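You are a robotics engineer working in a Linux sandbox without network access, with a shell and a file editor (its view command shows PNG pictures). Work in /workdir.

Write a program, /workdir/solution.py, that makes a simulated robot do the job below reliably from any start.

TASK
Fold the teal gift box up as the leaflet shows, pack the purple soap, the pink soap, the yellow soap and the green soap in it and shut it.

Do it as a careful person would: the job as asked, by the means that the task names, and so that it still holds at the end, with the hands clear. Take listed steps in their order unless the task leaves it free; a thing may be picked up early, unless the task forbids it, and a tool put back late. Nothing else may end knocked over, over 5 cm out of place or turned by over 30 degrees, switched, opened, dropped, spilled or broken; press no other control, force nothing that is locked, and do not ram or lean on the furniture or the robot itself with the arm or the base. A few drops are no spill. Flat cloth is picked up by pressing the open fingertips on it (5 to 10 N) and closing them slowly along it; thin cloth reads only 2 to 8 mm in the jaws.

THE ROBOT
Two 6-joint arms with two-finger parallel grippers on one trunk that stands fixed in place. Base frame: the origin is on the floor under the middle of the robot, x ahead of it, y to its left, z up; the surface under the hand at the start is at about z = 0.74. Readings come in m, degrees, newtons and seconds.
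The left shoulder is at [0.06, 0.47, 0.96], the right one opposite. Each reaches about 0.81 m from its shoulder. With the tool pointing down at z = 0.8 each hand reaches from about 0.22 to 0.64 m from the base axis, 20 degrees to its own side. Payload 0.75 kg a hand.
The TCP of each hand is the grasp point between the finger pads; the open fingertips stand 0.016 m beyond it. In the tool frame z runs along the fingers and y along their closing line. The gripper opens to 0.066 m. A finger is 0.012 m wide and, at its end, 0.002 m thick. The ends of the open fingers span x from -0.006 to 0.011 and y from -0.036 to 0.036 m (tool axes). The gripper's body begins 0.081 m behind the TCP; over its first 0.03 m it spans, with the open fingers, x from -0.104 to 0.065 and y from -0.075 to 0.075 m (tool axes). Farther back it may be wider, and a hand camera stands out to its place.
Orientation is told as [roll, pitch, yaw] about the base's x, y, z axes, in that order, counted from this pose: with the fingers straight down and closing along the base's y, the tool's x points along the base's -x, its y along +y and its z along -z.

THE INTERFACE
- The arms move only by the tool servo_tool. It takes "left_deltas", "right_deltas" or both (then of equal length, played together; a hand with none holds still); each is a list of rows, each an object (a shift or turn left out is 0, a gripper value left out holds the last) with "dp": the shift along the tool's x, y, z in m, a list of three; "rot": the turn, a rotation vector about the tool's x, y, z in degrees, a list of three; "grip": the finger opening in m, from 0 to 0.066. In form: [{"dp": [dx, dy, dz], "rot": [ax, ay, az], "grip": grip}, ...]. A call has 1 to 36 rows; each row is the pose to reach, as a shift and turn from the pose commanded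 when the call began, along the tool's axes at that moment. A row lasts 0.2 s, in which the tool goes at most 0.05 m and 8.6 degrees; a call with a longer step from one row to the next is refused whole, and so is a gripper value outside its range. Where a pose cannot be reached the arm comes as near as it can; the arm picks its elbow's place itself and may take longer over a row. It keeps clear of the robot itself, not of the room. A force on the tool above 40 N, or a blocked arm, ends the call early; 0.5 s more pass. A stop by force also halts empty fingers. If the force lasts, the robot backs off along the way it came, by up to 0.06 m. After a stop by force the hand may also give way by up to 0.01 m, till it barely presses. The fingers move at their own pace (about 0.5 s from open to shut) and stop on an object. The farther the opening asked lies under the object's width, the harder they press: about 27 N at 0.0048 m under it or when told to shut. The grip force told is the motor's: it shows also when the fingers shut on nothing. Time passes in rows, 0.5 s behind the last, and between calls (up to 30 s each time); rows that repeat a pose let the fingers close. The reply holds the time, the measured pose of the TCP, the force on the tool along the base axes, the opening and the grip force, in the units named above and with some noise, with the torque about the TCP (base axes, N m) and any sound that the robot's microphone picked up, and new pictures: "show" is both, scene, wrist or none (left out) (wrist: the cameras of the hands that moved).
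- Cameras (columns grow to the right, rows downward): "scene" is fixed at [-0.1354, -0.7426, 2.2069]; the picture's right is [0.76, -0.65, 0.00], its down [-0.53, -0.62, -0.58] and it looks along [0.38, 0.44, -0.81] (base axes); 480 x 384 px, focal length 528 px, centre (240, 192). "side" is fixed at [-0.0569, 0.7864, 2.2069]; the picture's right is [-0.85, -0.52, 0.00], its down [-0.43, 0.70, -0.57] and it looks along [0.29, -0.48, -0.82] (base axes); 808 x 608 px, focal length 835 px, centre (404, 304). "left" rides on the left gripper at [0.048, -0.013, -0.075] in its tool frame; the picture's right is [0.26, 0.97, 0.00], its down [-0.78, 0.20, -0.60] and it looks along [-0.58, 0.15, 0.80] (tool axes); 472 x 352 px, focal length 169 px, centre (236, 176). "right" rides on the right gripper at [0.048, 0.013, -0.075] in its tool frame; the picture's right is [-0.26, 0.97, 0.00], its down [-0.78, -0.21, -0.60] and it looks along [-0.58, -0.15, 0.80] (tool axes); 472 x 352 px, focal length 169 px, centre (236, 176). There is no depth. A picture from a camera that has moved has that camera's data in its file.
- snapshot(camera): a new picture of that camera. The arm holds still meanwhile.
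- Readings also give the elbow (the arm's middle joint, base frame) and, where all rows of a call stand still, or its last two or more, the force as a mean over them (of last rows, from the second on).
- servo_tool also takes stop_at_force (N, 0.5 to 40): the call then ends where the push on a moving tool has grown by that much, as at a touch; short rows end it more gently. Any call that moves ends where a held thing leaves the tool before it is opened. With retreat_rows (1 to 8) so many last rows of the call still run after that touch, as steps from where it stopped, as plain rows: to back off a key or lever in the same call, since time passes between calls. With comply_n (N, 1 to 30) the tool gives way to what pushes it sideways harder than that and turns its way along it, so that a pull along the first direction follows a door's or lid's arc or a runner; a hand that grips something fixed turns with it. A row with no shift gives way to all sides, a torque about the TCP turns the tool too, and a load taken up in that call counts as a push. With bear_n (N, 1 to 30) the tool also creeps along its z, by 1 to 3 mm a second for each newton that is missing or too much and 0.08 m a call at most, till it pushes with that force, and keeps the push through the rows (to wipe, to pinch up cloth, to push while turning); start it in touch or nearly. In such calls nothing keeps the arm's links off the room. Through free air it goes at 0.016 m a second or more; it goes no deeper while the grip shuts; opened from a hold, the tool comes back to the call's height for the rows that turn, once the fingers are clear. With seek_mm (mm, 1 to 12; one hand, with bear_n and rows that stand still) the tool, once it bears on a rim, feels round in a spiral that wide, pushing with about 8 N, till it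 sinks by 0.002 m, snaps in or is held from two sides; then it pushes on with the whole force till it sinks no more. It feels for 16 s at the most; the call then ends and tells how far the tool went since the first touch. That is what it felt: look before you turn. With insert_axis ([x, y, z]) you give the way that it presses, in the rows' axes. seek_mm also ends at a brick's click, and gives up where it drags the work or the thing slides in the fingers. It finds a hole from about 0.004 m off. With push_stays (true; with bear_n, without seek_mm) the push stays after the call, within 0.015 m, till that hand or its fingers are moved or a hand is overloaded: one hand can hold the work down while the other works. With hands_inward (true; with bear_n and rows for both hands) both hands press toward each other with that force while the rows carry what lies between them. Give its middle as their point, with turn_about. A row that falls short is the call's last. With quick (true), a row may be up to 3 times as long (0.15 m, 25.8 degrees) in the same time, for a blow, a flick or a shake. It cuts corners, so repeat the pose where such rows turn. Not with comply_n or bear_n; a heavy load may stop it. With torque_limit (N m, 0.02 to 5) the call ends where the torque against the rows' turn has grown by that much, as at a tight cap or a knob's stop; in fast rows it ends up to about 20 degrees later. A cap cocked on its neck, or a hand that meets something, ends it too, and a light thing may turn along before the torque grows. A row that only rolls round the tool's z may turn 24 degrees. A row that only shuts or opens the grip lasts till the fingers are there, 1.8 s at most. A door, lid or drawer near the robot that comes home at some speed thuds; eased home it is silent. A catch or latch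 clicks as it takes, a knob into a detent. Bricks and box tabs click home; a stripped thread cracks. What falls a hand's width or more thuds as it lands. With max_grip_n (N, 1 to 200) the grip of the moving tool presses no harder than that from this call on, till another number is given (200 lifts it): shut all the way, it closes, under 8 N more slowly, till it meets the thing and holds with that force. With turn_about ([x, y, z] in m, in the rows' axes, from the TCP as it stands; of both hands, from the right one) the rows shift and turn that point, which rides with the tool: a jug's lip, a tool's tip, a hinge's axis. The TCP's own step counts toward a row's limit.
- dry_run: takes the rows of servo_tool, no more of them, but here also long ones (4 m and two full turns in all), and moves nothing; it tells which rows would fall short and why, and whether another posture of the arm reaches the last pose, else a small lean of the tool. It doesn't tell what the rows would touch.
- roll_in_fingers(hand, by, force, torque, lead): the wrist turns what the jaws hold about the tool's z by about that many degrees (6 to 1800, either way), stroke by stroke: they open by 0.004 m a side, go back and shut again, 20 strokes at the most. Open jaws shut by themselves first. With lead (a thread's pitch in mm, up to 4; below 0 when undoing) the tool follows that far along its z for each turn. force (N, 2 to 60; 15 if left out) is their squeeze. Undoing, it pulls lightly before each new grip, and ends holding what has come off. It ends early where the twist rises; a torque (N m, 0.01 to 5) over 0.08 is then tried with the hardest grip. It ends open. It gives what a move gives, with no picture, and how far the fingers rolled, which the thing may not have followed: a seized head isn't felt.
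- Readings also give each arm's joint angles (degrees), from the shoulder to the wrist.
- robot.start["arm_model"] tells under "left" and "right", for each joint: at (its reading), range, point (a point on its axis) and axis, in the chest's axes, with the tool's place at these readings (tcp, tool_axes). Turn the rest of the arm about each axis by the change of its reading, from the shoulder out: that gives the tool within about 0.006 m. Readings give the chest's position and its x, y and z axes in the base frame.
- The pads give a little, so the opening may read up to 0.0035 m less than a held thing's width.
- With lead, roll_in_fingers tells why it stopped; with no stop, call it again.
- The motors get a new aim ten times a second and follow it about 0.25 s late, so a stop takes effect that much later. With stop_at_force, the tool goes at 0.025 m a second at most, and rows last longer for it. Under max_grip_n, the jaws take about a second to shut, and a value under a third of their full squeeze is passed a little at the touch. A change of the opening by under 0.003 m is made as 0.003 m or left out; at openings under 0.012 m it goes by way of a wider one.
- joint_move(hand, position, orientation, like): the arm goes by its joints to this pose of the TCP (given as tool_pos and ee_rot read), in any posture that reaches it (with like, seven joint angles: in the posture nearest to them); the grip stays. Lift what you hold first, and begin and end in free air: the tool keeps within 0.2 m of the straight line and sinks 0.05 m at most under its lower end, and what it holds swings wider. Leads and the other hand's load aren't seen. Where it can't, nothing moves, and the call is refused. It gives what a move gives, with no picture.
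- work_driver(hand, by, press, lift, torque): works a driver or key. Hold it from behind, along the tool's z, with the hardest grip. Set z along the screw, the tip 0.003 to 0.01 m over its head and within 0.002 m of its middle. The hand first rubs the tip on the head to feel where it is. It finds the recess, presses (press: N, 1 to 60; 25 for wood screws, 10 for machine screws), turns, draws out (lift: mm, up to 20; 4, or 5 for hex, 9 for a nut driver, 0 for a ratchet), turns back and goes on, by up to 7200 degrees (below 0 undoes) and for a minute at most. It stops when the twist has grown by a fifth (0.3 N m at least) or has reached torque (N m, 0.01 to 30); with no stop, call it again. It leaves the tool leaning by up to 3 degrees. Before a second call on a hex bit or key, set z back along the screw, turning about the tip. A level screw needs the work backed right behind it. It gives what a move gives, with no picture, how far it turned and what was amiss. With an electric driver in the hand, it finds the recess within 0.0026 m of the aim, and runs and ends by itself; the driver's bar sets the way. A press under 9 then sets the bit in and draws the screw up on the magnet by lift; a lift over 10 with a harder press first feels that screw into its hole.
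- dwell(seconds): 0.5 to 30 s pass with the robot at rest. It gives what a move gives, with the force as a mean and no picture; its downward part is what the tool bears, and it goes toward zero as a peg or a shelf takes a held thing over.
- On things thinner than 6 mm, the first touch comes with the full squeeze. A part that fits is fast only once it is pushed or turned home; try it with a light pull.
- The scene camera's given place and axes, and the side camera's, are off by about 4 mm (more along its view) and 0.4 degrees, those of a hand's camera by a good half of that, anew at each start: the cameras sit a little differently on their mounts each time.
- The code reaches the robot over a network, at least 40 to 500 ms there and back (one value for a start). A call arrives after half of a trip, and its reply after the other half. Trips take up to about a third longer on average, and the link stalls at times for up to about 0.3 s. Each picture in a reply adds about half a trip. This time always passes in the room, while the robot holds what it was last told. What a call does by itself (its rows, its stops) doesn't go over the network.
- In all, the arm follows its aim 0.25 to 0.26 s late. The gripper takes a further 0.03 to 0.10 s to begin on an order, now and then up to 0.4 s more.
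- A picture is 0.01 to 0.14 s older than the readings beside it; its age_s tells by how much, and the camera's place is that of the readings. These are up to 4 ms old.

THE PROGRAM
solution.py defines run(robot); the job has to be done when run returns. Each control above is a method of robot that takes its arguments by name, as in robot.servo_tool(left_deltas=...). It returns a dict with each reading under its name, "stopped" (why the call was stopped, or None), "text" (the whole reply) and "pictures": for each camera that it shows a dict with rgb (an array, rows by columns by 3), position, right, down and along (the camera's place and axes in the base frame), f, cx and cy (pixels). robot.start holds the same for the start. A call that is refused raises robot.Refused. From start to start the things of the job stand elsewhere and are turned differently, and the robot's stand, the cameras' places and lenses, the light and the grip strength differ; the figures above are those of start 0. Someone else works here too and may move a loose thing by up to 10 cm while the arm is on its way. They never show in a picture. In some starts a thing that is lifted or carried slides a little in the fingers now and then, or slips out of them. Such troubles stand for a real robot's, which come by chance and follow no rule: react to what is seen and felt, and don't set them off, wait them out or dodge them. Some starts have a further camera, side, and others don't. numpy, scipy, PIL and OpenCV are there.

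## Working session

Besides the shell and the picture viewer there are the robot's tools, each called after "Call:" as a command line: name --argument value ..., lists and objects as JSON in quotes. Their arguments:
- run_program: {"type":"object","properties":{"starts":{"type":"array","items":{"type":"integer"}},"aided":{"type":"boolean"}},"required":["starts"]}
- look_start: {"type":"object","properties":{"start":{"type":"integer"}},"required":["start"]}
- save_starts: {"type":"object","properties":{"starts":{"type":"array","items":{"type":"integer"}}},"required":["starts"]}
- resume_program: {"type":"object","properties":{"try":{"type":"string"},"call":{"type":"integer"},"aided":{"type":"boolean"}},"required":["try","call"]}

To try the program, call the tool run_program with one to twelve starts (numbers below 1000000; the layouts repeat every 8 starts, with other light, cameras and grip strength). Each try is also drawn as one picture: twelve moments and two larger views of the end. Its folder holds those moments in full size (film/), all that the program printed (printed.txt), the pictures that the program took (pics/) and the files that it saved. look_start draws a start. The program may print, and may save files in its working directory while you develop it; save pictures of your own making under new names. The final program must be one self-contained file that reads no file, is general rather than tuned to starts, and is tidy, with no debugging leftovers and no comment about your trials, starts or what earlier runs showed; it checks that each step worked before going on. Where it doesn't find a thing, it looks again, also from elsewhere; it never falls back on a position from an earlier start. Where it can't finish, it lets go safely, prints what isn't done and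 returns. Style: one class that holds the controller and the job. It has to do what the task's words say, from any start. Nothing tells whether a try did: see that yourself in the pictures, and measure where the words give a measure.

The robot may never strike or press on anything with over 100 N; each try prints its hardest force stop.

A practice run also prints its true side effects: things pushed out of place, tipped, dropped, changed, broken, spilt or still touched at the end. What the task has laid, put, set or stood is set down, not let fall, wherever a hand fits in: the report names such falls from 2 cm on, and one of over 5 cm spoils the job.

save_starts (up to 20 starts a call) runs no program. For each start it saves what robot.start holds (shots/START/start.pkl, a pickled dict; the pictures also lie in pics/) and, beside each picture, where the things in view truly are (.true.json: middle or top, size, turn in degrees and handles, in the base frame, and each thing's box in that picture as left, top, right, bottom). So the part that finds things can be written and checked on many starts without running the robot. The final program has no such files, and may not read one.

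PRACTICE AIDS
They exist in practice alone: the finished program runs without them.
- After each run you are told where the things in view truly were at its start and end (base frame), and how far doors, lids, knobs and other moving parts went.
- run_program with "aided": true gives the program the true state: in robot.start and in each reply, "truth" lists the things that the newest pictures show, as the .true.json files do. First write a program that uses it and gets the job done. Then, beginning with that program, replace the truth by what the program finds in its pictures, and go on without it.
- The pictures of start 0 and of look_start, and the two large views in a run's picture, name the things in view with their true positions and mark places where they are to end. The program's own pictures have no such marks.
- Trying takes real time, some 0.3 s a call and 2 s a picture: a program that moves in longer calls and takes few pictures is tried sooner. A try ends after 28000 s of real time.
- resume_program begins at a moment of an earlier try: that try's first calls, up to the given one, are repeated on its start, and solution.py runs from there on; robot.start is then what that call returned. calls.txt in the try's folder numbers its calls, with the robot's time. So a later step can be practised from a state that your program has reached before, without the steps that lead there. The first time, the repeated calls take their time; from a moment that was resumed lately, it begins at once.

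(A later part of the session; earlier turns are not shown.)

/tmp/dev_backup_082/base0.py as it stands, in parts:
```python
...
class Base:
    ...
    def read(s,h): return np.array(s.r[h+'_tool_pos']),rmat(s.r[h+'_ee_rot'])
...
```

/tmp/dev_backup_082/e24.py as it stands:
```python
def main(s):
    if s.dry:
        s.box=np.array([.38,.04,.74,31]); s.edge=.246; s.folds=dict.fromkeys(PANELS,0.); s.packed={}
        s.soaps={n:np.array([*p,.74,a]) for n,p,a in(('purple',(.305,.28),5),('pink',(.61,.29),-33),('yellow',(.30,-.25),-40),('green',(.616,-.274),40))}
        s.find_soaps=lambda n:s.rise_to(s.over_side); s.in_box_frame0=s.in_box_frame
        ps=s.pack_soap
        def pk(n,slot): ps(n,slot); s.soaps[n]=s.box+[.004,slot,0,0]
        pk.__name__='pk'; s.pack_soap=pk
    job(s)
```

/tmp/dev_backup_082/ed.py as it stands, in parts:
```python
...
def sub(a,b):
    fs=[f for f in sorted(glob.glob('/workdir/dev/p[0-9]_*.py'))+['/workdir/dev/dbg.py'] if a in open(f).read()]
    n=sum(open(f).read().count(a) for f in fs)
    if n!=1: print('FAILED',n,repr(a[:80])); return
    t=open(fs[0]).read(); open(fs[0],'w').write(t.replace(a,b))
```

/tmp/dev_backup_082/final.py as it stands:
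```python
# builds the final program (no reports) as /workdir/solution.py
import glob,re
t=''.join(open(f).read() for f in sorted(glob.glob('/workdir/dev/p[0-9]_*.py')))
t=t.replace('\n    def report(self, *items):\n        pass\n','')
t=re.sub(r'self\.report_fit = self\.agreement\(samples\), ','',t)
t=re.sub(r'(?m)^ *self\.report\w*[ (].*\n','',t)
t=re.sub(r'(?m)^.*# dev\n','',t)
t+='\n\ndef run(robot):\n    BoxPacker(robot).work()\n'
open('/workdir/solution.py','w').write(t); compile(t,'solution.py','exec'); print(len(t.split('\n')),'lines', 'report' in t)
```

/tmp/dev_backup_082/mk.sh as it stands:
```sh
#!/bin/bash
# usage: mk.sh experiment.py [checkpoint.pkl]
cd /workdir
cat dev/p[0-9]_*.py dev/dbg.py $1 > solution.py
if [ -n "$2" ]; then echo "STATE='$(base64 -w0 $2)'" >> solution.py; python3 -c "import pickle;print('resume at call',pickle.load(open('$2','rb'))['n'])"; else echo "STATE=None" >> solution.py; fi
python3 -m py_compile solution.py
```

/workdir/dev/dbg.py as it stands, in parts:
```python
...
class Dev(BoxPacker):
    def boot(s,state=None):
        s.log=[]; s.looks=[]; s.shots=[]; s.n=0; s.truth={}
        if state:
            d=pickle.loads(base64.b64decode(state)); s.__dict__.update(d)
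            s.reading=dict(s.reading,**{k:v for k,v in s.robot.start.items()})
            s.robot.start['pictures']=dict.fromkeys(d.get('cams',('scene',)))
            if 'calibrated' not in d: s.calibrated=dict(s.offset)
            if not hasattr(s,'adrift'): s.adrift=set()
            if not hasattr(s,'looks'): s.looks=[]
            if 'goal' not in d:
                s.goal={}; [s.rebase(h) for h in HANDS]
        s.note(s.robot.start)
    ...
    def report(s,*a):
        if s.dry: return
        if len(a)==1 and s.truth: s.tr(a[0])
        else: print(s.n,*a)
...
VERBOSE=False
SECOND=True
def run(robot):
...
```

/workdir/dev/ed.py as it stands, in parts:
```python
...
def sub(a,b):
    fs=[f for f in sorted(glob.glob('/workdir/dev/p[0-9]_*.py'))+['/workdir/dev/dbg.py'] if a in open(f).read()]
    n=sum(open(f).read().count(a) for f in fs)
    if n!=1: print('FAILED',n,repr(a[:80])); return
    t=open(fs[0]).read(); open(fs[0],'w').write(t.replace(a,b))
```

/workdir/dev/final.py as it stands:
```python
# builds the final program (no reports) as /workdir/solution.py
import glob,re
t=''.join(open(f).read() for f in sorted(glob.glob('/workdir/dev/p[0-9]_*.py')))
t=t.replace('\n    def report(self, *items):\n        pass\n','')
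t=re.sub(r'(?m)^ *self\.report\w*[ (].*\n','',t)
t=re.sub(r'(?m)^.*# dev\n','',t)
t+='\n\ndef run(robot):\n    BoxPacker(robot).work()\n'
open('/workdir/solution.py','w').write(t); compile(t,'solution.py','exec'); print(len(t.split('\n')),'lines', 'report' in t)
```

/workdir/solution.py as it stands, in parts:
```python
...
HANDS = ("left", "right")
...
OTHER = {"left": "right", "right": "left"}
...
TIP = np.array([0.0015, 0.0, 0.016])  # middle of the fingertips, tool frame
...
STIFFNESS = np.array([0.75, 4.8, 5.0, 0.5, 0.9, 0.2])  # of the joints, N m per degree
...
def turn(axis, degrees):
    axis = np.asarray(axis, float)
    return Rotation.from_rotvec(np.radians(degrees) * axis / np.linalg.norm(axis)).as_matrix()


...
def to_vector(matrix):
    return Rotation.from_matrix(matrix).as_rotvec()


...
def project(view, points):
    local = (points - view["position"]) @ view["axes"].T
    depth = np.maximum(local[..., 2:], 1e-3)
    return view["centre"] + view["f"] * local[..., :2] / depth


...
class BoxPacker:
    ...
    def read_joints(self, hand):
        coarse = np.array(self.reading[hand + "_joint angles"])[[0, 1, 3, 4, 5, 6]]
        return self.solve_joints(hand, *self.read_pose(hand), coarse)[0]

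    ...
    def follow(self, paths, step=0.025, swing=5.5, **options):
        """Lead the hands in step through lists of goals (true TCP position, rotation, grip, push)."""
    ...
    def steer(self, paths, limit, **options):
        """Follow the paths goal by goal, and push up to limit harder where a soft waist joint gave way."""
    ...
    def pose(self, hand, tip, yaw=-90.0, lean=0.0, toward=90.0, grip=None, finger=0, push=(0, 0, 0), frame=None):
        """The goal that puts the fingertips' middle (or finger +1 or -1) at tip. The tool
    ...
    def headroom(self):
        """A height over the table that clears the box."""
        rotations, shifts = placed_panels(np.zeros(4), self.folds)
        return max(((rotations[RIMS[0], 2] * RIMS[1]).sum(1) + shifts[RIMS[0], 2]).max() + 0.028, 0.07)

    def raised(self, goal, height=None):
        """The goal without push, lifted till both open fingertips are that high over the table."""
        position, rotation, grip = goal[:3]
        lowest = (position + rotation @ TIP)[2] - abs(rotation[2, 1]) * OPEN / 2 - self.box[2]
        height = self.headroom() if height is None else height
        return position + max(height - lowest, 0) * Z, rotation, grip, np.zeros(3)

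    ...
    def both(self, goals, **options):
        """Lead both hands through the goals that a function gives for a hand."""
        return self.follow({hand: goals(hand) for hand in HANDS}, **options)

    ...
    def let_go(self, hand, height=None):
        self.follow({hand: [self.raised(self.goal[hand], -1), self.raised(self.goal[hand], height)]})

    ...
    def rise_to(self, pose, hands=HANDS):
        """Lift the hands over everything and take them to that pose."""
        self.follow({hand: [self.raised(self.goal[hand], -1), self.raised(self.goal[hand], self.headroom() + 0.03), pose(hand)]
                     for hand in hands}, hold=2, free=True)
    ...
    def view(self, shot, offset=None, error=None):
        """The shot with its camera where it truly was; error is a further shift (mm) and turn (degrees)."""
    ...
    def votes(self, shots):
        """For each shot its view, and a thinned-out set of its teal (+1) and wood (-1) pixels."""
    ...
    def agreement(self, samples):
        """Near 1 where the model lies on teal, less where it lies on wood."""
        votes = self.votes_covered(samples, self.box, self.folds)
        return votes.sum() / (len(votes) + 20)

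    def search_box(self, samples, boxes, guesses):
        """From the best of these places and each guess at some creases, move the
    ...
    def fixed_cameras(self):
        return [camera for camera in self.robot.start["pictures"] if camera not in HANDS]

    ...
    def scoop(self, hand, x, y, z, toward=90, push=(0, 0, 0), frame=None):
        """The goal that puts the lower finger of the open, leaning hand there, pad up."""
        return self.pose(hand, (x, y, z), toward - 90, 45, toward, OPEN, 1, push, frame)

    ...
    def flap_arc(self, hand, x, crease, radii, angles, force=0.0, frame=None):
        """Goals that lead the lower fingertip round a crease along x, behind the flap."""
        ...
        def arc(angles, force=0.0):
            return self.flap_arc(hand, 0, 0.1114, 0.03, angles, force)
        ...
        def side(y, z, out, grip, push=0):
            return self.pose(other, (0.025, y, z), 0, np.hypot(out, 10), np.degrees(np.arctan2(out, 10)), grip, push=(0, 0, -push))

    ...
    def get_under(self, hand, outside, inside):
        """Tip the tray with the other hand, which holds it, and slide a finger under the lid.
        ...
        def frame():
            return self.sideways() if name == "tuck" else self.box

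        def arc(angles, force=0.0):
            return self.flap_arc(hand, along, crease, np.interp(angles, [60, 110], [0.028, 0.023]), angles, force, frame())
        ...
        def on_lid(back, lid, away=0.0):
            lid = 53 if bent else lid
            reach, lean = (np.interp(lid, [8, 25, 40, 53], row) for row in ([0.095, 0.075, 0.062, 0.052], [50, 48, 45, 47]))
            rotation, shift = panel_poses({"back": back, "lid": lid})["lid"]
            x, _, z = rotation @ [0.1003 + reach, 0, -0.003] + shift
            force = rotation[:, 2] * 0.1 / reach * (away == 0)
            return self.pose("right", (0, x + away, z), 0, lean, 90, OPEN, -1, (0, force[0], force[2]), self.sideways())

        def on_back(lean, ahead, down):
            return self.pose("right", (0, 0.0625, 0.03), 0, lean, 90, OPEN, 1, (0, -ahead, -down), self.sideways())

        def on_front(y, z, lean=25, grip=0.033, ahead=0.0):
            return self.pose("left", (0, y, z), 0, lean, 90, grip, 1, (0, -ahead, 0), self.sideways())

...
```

```bash
cd /workdir/dev; python3 - <<'E'
from ed import sub
sub('''import re
from contextlib''','''"""Fold the teal gift box as its leaflet shows, pack the four soaps in it and shut it.

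The hand cameras and the arms are first calibrated on the flat blank. From then on a model of the cut
pattern is fitted to the pictures before each touch and after each step, so that every crease is seen
to have stayed folded before the next one is begun. Card springs back, so creases are bent well past
their angle and held. The joints are soft, so a goal carries the force with which the fingers are to push.

Lengths are in metres, angles in degrees and forces in newtons.
"""
import re
from contextlib''')
sub('''LOOK_SPREAD = {"offset": [0.2, 0.2, 0.2, 0.5, 0.5, 0.5], "box": [0.01, 0.01, 0.0002, 4], "camera": [0.3] * 3 + [0.1] * 3}''',
'''LOOK_SPREAD = {"offset": [0.2] * 3 + [0.5] * 3, "box": [0.01, 0.01, 0.0002, 4], "camera": [0.3] * 3 + [0.1] * 3}''')
sub('''        return [{"dp": (axes.T @ (position - origin)).tolist(), "rot": np.degrees(to_vector(axes.T @ rotation)).tolist(),
                 "grip"''','''        return [{"dp": (axes.T @ (position - origin)).tolist(),
                 "rot": np.degrees(to_vector(axes.T @ rotation)).tolist(),
                 "grip"''')
sub('''            tips = {hand: (last[hand][0] + last[hand][1] @ TIP, goals[hand][0] + goals[hand][1] @ TIP) for hand in paths}
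''','''            tips = {hand: [goal[0] + goal[1] @ TIP for goal in (last[hand], goals[hand])] for hand in paths}
''')
sub('''                force = extra[hand] + (self.aim[hand] - self.read_joints(hand))[0] * STIFFNESS[0] * lever / (lever @ lever)
''','''                torque = (self.aim[hand] - self.read_joints(hand))[0] * STIFFNESS[0]
                force = extra[hand] + torque * lever / (lever @ lever)
''')
sub('''        self.follow({hand: [(*self.goal[hand][:2], 0.0, self.goal[hand][3])] for hand in hands}, hold=5, max_grip_n=force)
''','''        shut = {hand: [(*self.goal[hand][:2], 0.0, self.goal[hand][3])] for hand in hands}
        self.follow(shut, hold=5, max_grip_n=force)
''')
sub('''        self.follow({hand: [self.raised(self.goal[hand], -1), self.raised(self.goal[hand], self.headroom() + 0.03), pose(hand)]
                     for hand in hands}, hold=2, free=True)''','''        height = self.headroom() + 0.03
        self.both(lambda hand: [self.eased(hand), self.raised(self.goal[hand], height), pose(hand)], hold=2, free=True)''')
sub('''    def rise_to(self, pose, hands=HANDS):''','''    def rise_to(self, pose):''')
sub('''    def travel(self, goals, height=None, **options):''','''    def eased(self, hand):
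        """The hand's present goal without its push."""
        return (*self.goal[hand][:3], np.zeros(3))

    def travel(self, goals, height=None, **options):''')
sub('''    def let_go(self, hand, height=None):
        self.follow({hand: [self.raised(self.goal[hand], -1), self.raised(self.goal[hand], height)]})

''','')
sub('''        self.let_go(hand, 0.07)
''','''        self.follow({hand: [self.eased(hand), self.raised(self.goal[hand], 0.07)]})
''')
sub('''        self.follow({other: [self.raised(self.goal[other], -1)]})
''','''        self.follow({other: [self.eased(other)]})
''')
sub('''            shifts = np.arange(-0.12, 0.121, 0.03)
            self.search_box(samples, [last + [x, y, 0, yaw] for x in shifts for y in shifts for yaw in (-40, -20, 0, 20, 40)], guesses)
''','''            shifts, yaws = np.arange(-0.12, 0.121, 0.03), range(-40, 41, 20)
            self.search_box(samples, [last + [x, y, 0, yaw] for x in shifts for y in shifts for yaw in yaws], guesses)
''')
sub('''        for pose, helpers in ((self.over_box, ()), (self.over_side, self.fixed_cameras()), (self.over_box, self.fixed_cameras())):
''','''        for pose, helpers in ((self.over_box, ()), (self.over_side, self.fixed), (self.over_box, self.fixed)):
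''')
sub('''            pixels = project(self.view(shot), np.stack(np.meshgrid(xs, ys, self.box[2]), -1)[:, :, 0]).astype(np.float32) - 0.5
''','''            grid = np.stack(np.meshgrid(xs, ys, self.box[2]), -1)[:, :, 0]
            pixels = project(self.view(shot), grid).astype(np.float32) - 0.5
''')
sub('''        hue, saturation, value = np.moveaxis(cv2.cvtColor((rgb * gain / 255).astype(np.float32), cv2.COLOR_RGB2HSV), 2, 0)
''','''        hue, saturation, value = cv2.split(cv2.cvtColor((rgb * gain / 255).astype(np.float32), cv2.COLOR_RGB2HSV))
''')
sub('''            outline = project(view, corners @ turn(Z, place[3]).T + place[:3]) - 0.5
            cv2.fillConvexPoly(mask, cv2.convexHull(np.round(np.clip(outline, -2000, 2000) * 16).astype(np.int32)), 1, shift=4)
''','''            outline = np.clip(project(view, corners @ turn(Z, place[3]).T + place[:3]) - 0.5, -2000, 2000)
            cv2.fillConvexPoly(mask, cv2.convexHull(np.round(outline * 16).astype(np.int32)), 1, shift=4)
''')
sub('''            alike = [place[:2] for place, share in fits if lift and share > 0.2 and np.linalg.norm((place - best)[:2]) < 0.035]
''','''            alike = [place[:2] for place, part in fits
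                     if lift and part > 0.2 and np.linalg.norm((place - best)[:2]) < 0.035]
''')
sub('''        for pose, cameras in ((self.over_side, HANDS), (self.over_box, HANDS), (self.over_box, self.fixed_cameras()),
                              (self.over_side, self.fixed_cameras())):''','''        for pose, cameras in ((self.over_side, HANDS), (self.over_box, HANDS),
                              (self.over_box, self.fixed), (self.over_side, self.fixed)):''')
sub('''    def fixed_cameras(self):
        return [camera for camera in self.robot.start["pictures"] if camera not in HANDS]

''','')
sub('''        self.chain = {hand: self.load_chain''','''        self.fixed = tuple(camera for camera in robot.start["pictures"] if camera not in HANDS)  # the fixed cameras
        self.chain = {hand: self.load_chain''')
sub('''((self.over_side, self.fixed_cameras()), (self.over_box, self.fixed_cameras() + list(HANDS))):''','''((self.over_side, self.fixed), (self.over_box, self.fixed + HANDS)):''')
sub('''        poses = [partial(self.pose, tip=tip, yaw=yaw, lean=lean, toward=toward, frame=frame) for tip, yaw, lean, toward in (
            ((0, 0.15, 0.11), -90, 0, 90), ((-0.1, 0.13, 0.07), -45, 0, 90), ((0.07, 0.15, 0.07), -135, 15, 135),
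            ((-0.08, 0.12, 0.07), 0, 30, 90), ((0, 0.16, 0.06), -90, 35, 90))]
''','''        poses = [partial(self.pose, tip=tip, yaw=yaw, lean=lean, toward=toward, frame=frame)
                 for tip, yaw, lean, toward in SURVEY]
''')
sub('''# Silhouette edges of the +y finger''','''# From where the hands look at the flat blank: fingertips, yaw, lean and the way that they lean.
SURVEY = (((0, 0.15, 0.11), -90, 0, 90), ((-0.1, 0.13, 0.07), -45, 0, 90), ((0.07, 0.15, 0.07), -135, 15, 135),
          ((-0.08, 0.12, 0.07), 0, 30, 90), ((0, 0.16, 0.06), -90, 35, 90))

# Silhouette edges of the +y finger''')
sub('''            self.both(lambda hand: [at(hand, 0.001, touch=False), at(hand, 0, 0, 1.5, False), at(hand, 0, 0, 1), at(hand, 0, 3, 1)],
                      step=0.008)
            self.both(lambda hand: [at(hand, 0, 3, 1, frame=frame) for frame in np.linspace(self.box, aim, 4)], step=0.015, hold=2)
''','''            self.both(lambda hand: [at(hand, 0.001, touch=False), at(hand, 0, 0, 1.5, touch=False),
                                    at(hand, 0, 0, 1), at(hand, 0, 3, 1)], step=0.008)
            self.both(lambda hand: [at(hand, 0, 3, 1, frame=frame) for frame in np.linspace(self.box, aim, 4)],
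                      step=0.015, hold=2)
''')
sub('''            return self.pose(other, (0.025, y, z), 0, np.hypot(out, 10), np.degrees(np.arctan2(out, 10)), grip, push=(0, 0, -push))

        def at(x, z, grip, back, ahead=0.0, down=0.0):
            return self.pose(hand, (x, 0.053, z), -90, np.hypot(back, 18), np.degrees(np.arctan2(18, -back)), grip, 1,
                             (ahead, 0, -down))
''','''            return self.pose(other, (0.025, y, z), 0, *polar(10, out), grip, push=(0, 0, -push))

        def at(x, z, grip, back, ahead=0.0, down=0.0):
            return self.pose(hand, (x, 0.053, z), -90, *polar(-back, 18), grip, 1, (ahead, 0, -down))
''')
sub('''def mirrored(points):''','''def polar(x, y):
    return np.hypot(x, y), np.degrees(np.arctan2(y, x))


def mirrored(points):''')
sub('''                self.follow({hand: [at(x - tight, z, grip - 2 * tight, *rest)], other: [side(0.112, 0.005, out, 0, 12)]},
                            step=0.003, swing=3)
''','''                self.follow({hand: [at(x - tight, z, grip - 2 * tight, *rest)],
                             other: [side(0.112, 0.005, out, 0, 12)]}, step=0.003, swing=3)
''')
sub('''        """Roll the front wall over the ears and press its tabs home; the pinching hand helps by dragging the inner wall down."""''',
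'''        """Roll the front wall over the ears and press its tabs home, while
        the pinching hand drags the inner wall down."""''')
sub('''            return self.flap_arc(hand, along, crease, np.interp(angles, [60, 110], [0.028, 0.023]), angles, force, frame())
        other = OTHER[hand]''','''            radii = np.interp(angles, [60, 110], [0.028, 0.023])
            return self.flap_arc(hand, along, crease, radii, angles, force, frame())

        def beyond(distance, z):
            return self.scoop(hand, along, crease + distance, z, frame=frame())
        other = OTHER[hand]''')
sub('''        self.get_under(hand, lambda: self.scoop(hand, along, crease + 0.05, 0.006, frame=frame()),
                       lambda: self.scoop(hand, along, crease + 0.018, 0.005, frame=frame()))
''','''        self.get_under(hand, lambda: beyond(0.05, 0.006), lambda: beyond(0.018, 0.005))
''')
sub('''        self.follow({hand: arc(angle * np.linspace(1, 0.5, 7)) + [self.scoop(hand, along, crease + 0.025, 0.05, frame=frame())]},
                    step=0.01)
''','''        self.follow({hand: arc(angle * np.linspace(1, 0.5, 7)) + [beyond(0.025, 0.05)]}, step=0.01)
''')
sub('''            reach, lean = (np.interp(lid, [8, 25, 40, 53], row) for row in ([0.095, 0.075, 0.062, 0.052], [50, 48, 45, 47]))
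''','''            reach = np.interp(lid, [8, 25, 40, 53], [0.095, 0.075, 0.062, 0.052])
            lean = np.interp(lid, [8, 25, 40, 53], [50, 48, 45, 47])
''')
sub('''                        "right": [on_back(lean, 1.2, down) for _, _, lean, down in steps]}, 2, step=0.008, max_grip_n=10)
''','''                        "right": [on_back(lean, 1.2, down) for _, _, lean, down in steps]},
                       2, step=0.008, max_grip_n=10)
''')
sub('''        self.steer({"right": [on_lid(90, lid) for lid in (25, 40, 53)], "left": [on_front(0.064, 0.02, 35, 0)] * 3}, 3, step=0.008)
        self.follow({"left": [on_front(0.085, 0.025, 35, 0), on_front(0.111, 0.051)], "right": [on_back(40, 0, 2)]}, step=0.01)
''','''        self.steer({"right": [on_lid(90, lid) for lid in (25, 40, 53)],
                    "left": [on_front(0.064, 0.02, 35, 0)] * 3}, 3, step=0.008)
        self.follow({"left": [on_front(0.085, 0.025, 35, 0), on_front(0.111, 0.051)],
                     "right": [on_back(40, 0, 2)]}, step=0.01)
''')
sub('''        self.steer({"left": [on_front(0.091, 0.048), on_front(0.079, 0.042, ahead=1.2), on_front(0.069, 0.036, ahead=1.2)],
''','''        self.steer({"left": [on_front(0.091, 0.048), on_front(0.079, 0.042, ahead=1.2),
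                             on_front(0.069, 0.036, ahead=1.2)],
''')
sub('''        self.report("agree", min(self.agreement([sample]) for sample in self.votes(shots)))
''','')
E
python3 - <<'E'
t=open('/workdir/dev/dbg.py').read()
t=t.replace("            if 'calibrated' not in d:","            if 'fixed' not in d: s.fixed=tuple(c for c in s.robot.start['pictures'] if c not in HANDS)\n            if 'calibrated' not in d:")
t=t.replace("SECOND=True","SECOND=False")
open('/workdir/dev/dbg.py','w').write(t)
E
grep -n "fixed_cameras\|let_go\|, -1)" p*.py | grep -v "np\.\|tip(" ; cd ..; dev/mk.sh dev/e24.py runs/004_start5/ck_cal.pkl; python3 dev/dry.py 2>&1 | tail -4; python3 dev/final.py; awk 'length>120{print FILENAME":"NR": "length": "$0}' solution.py
```

```text
p2_cal.py:41:        for sign in (1, -1):
resume at call 8
  !! call 297 steer shut_lid {'right body/tuck': 2}
  !! call 298 steer shut_lid {'right body/lid': 1}
  !! call 316 both rise_to {'right finger/lid': 7}
dry: calls 318 time 972
1452 lines False
```

```bash
cd /workdir; cp solution.py dev/final_085.py; md5sum solution.py
```

```text
ae99756e9287e20a58ef86ea6342c64f  solution.py
```

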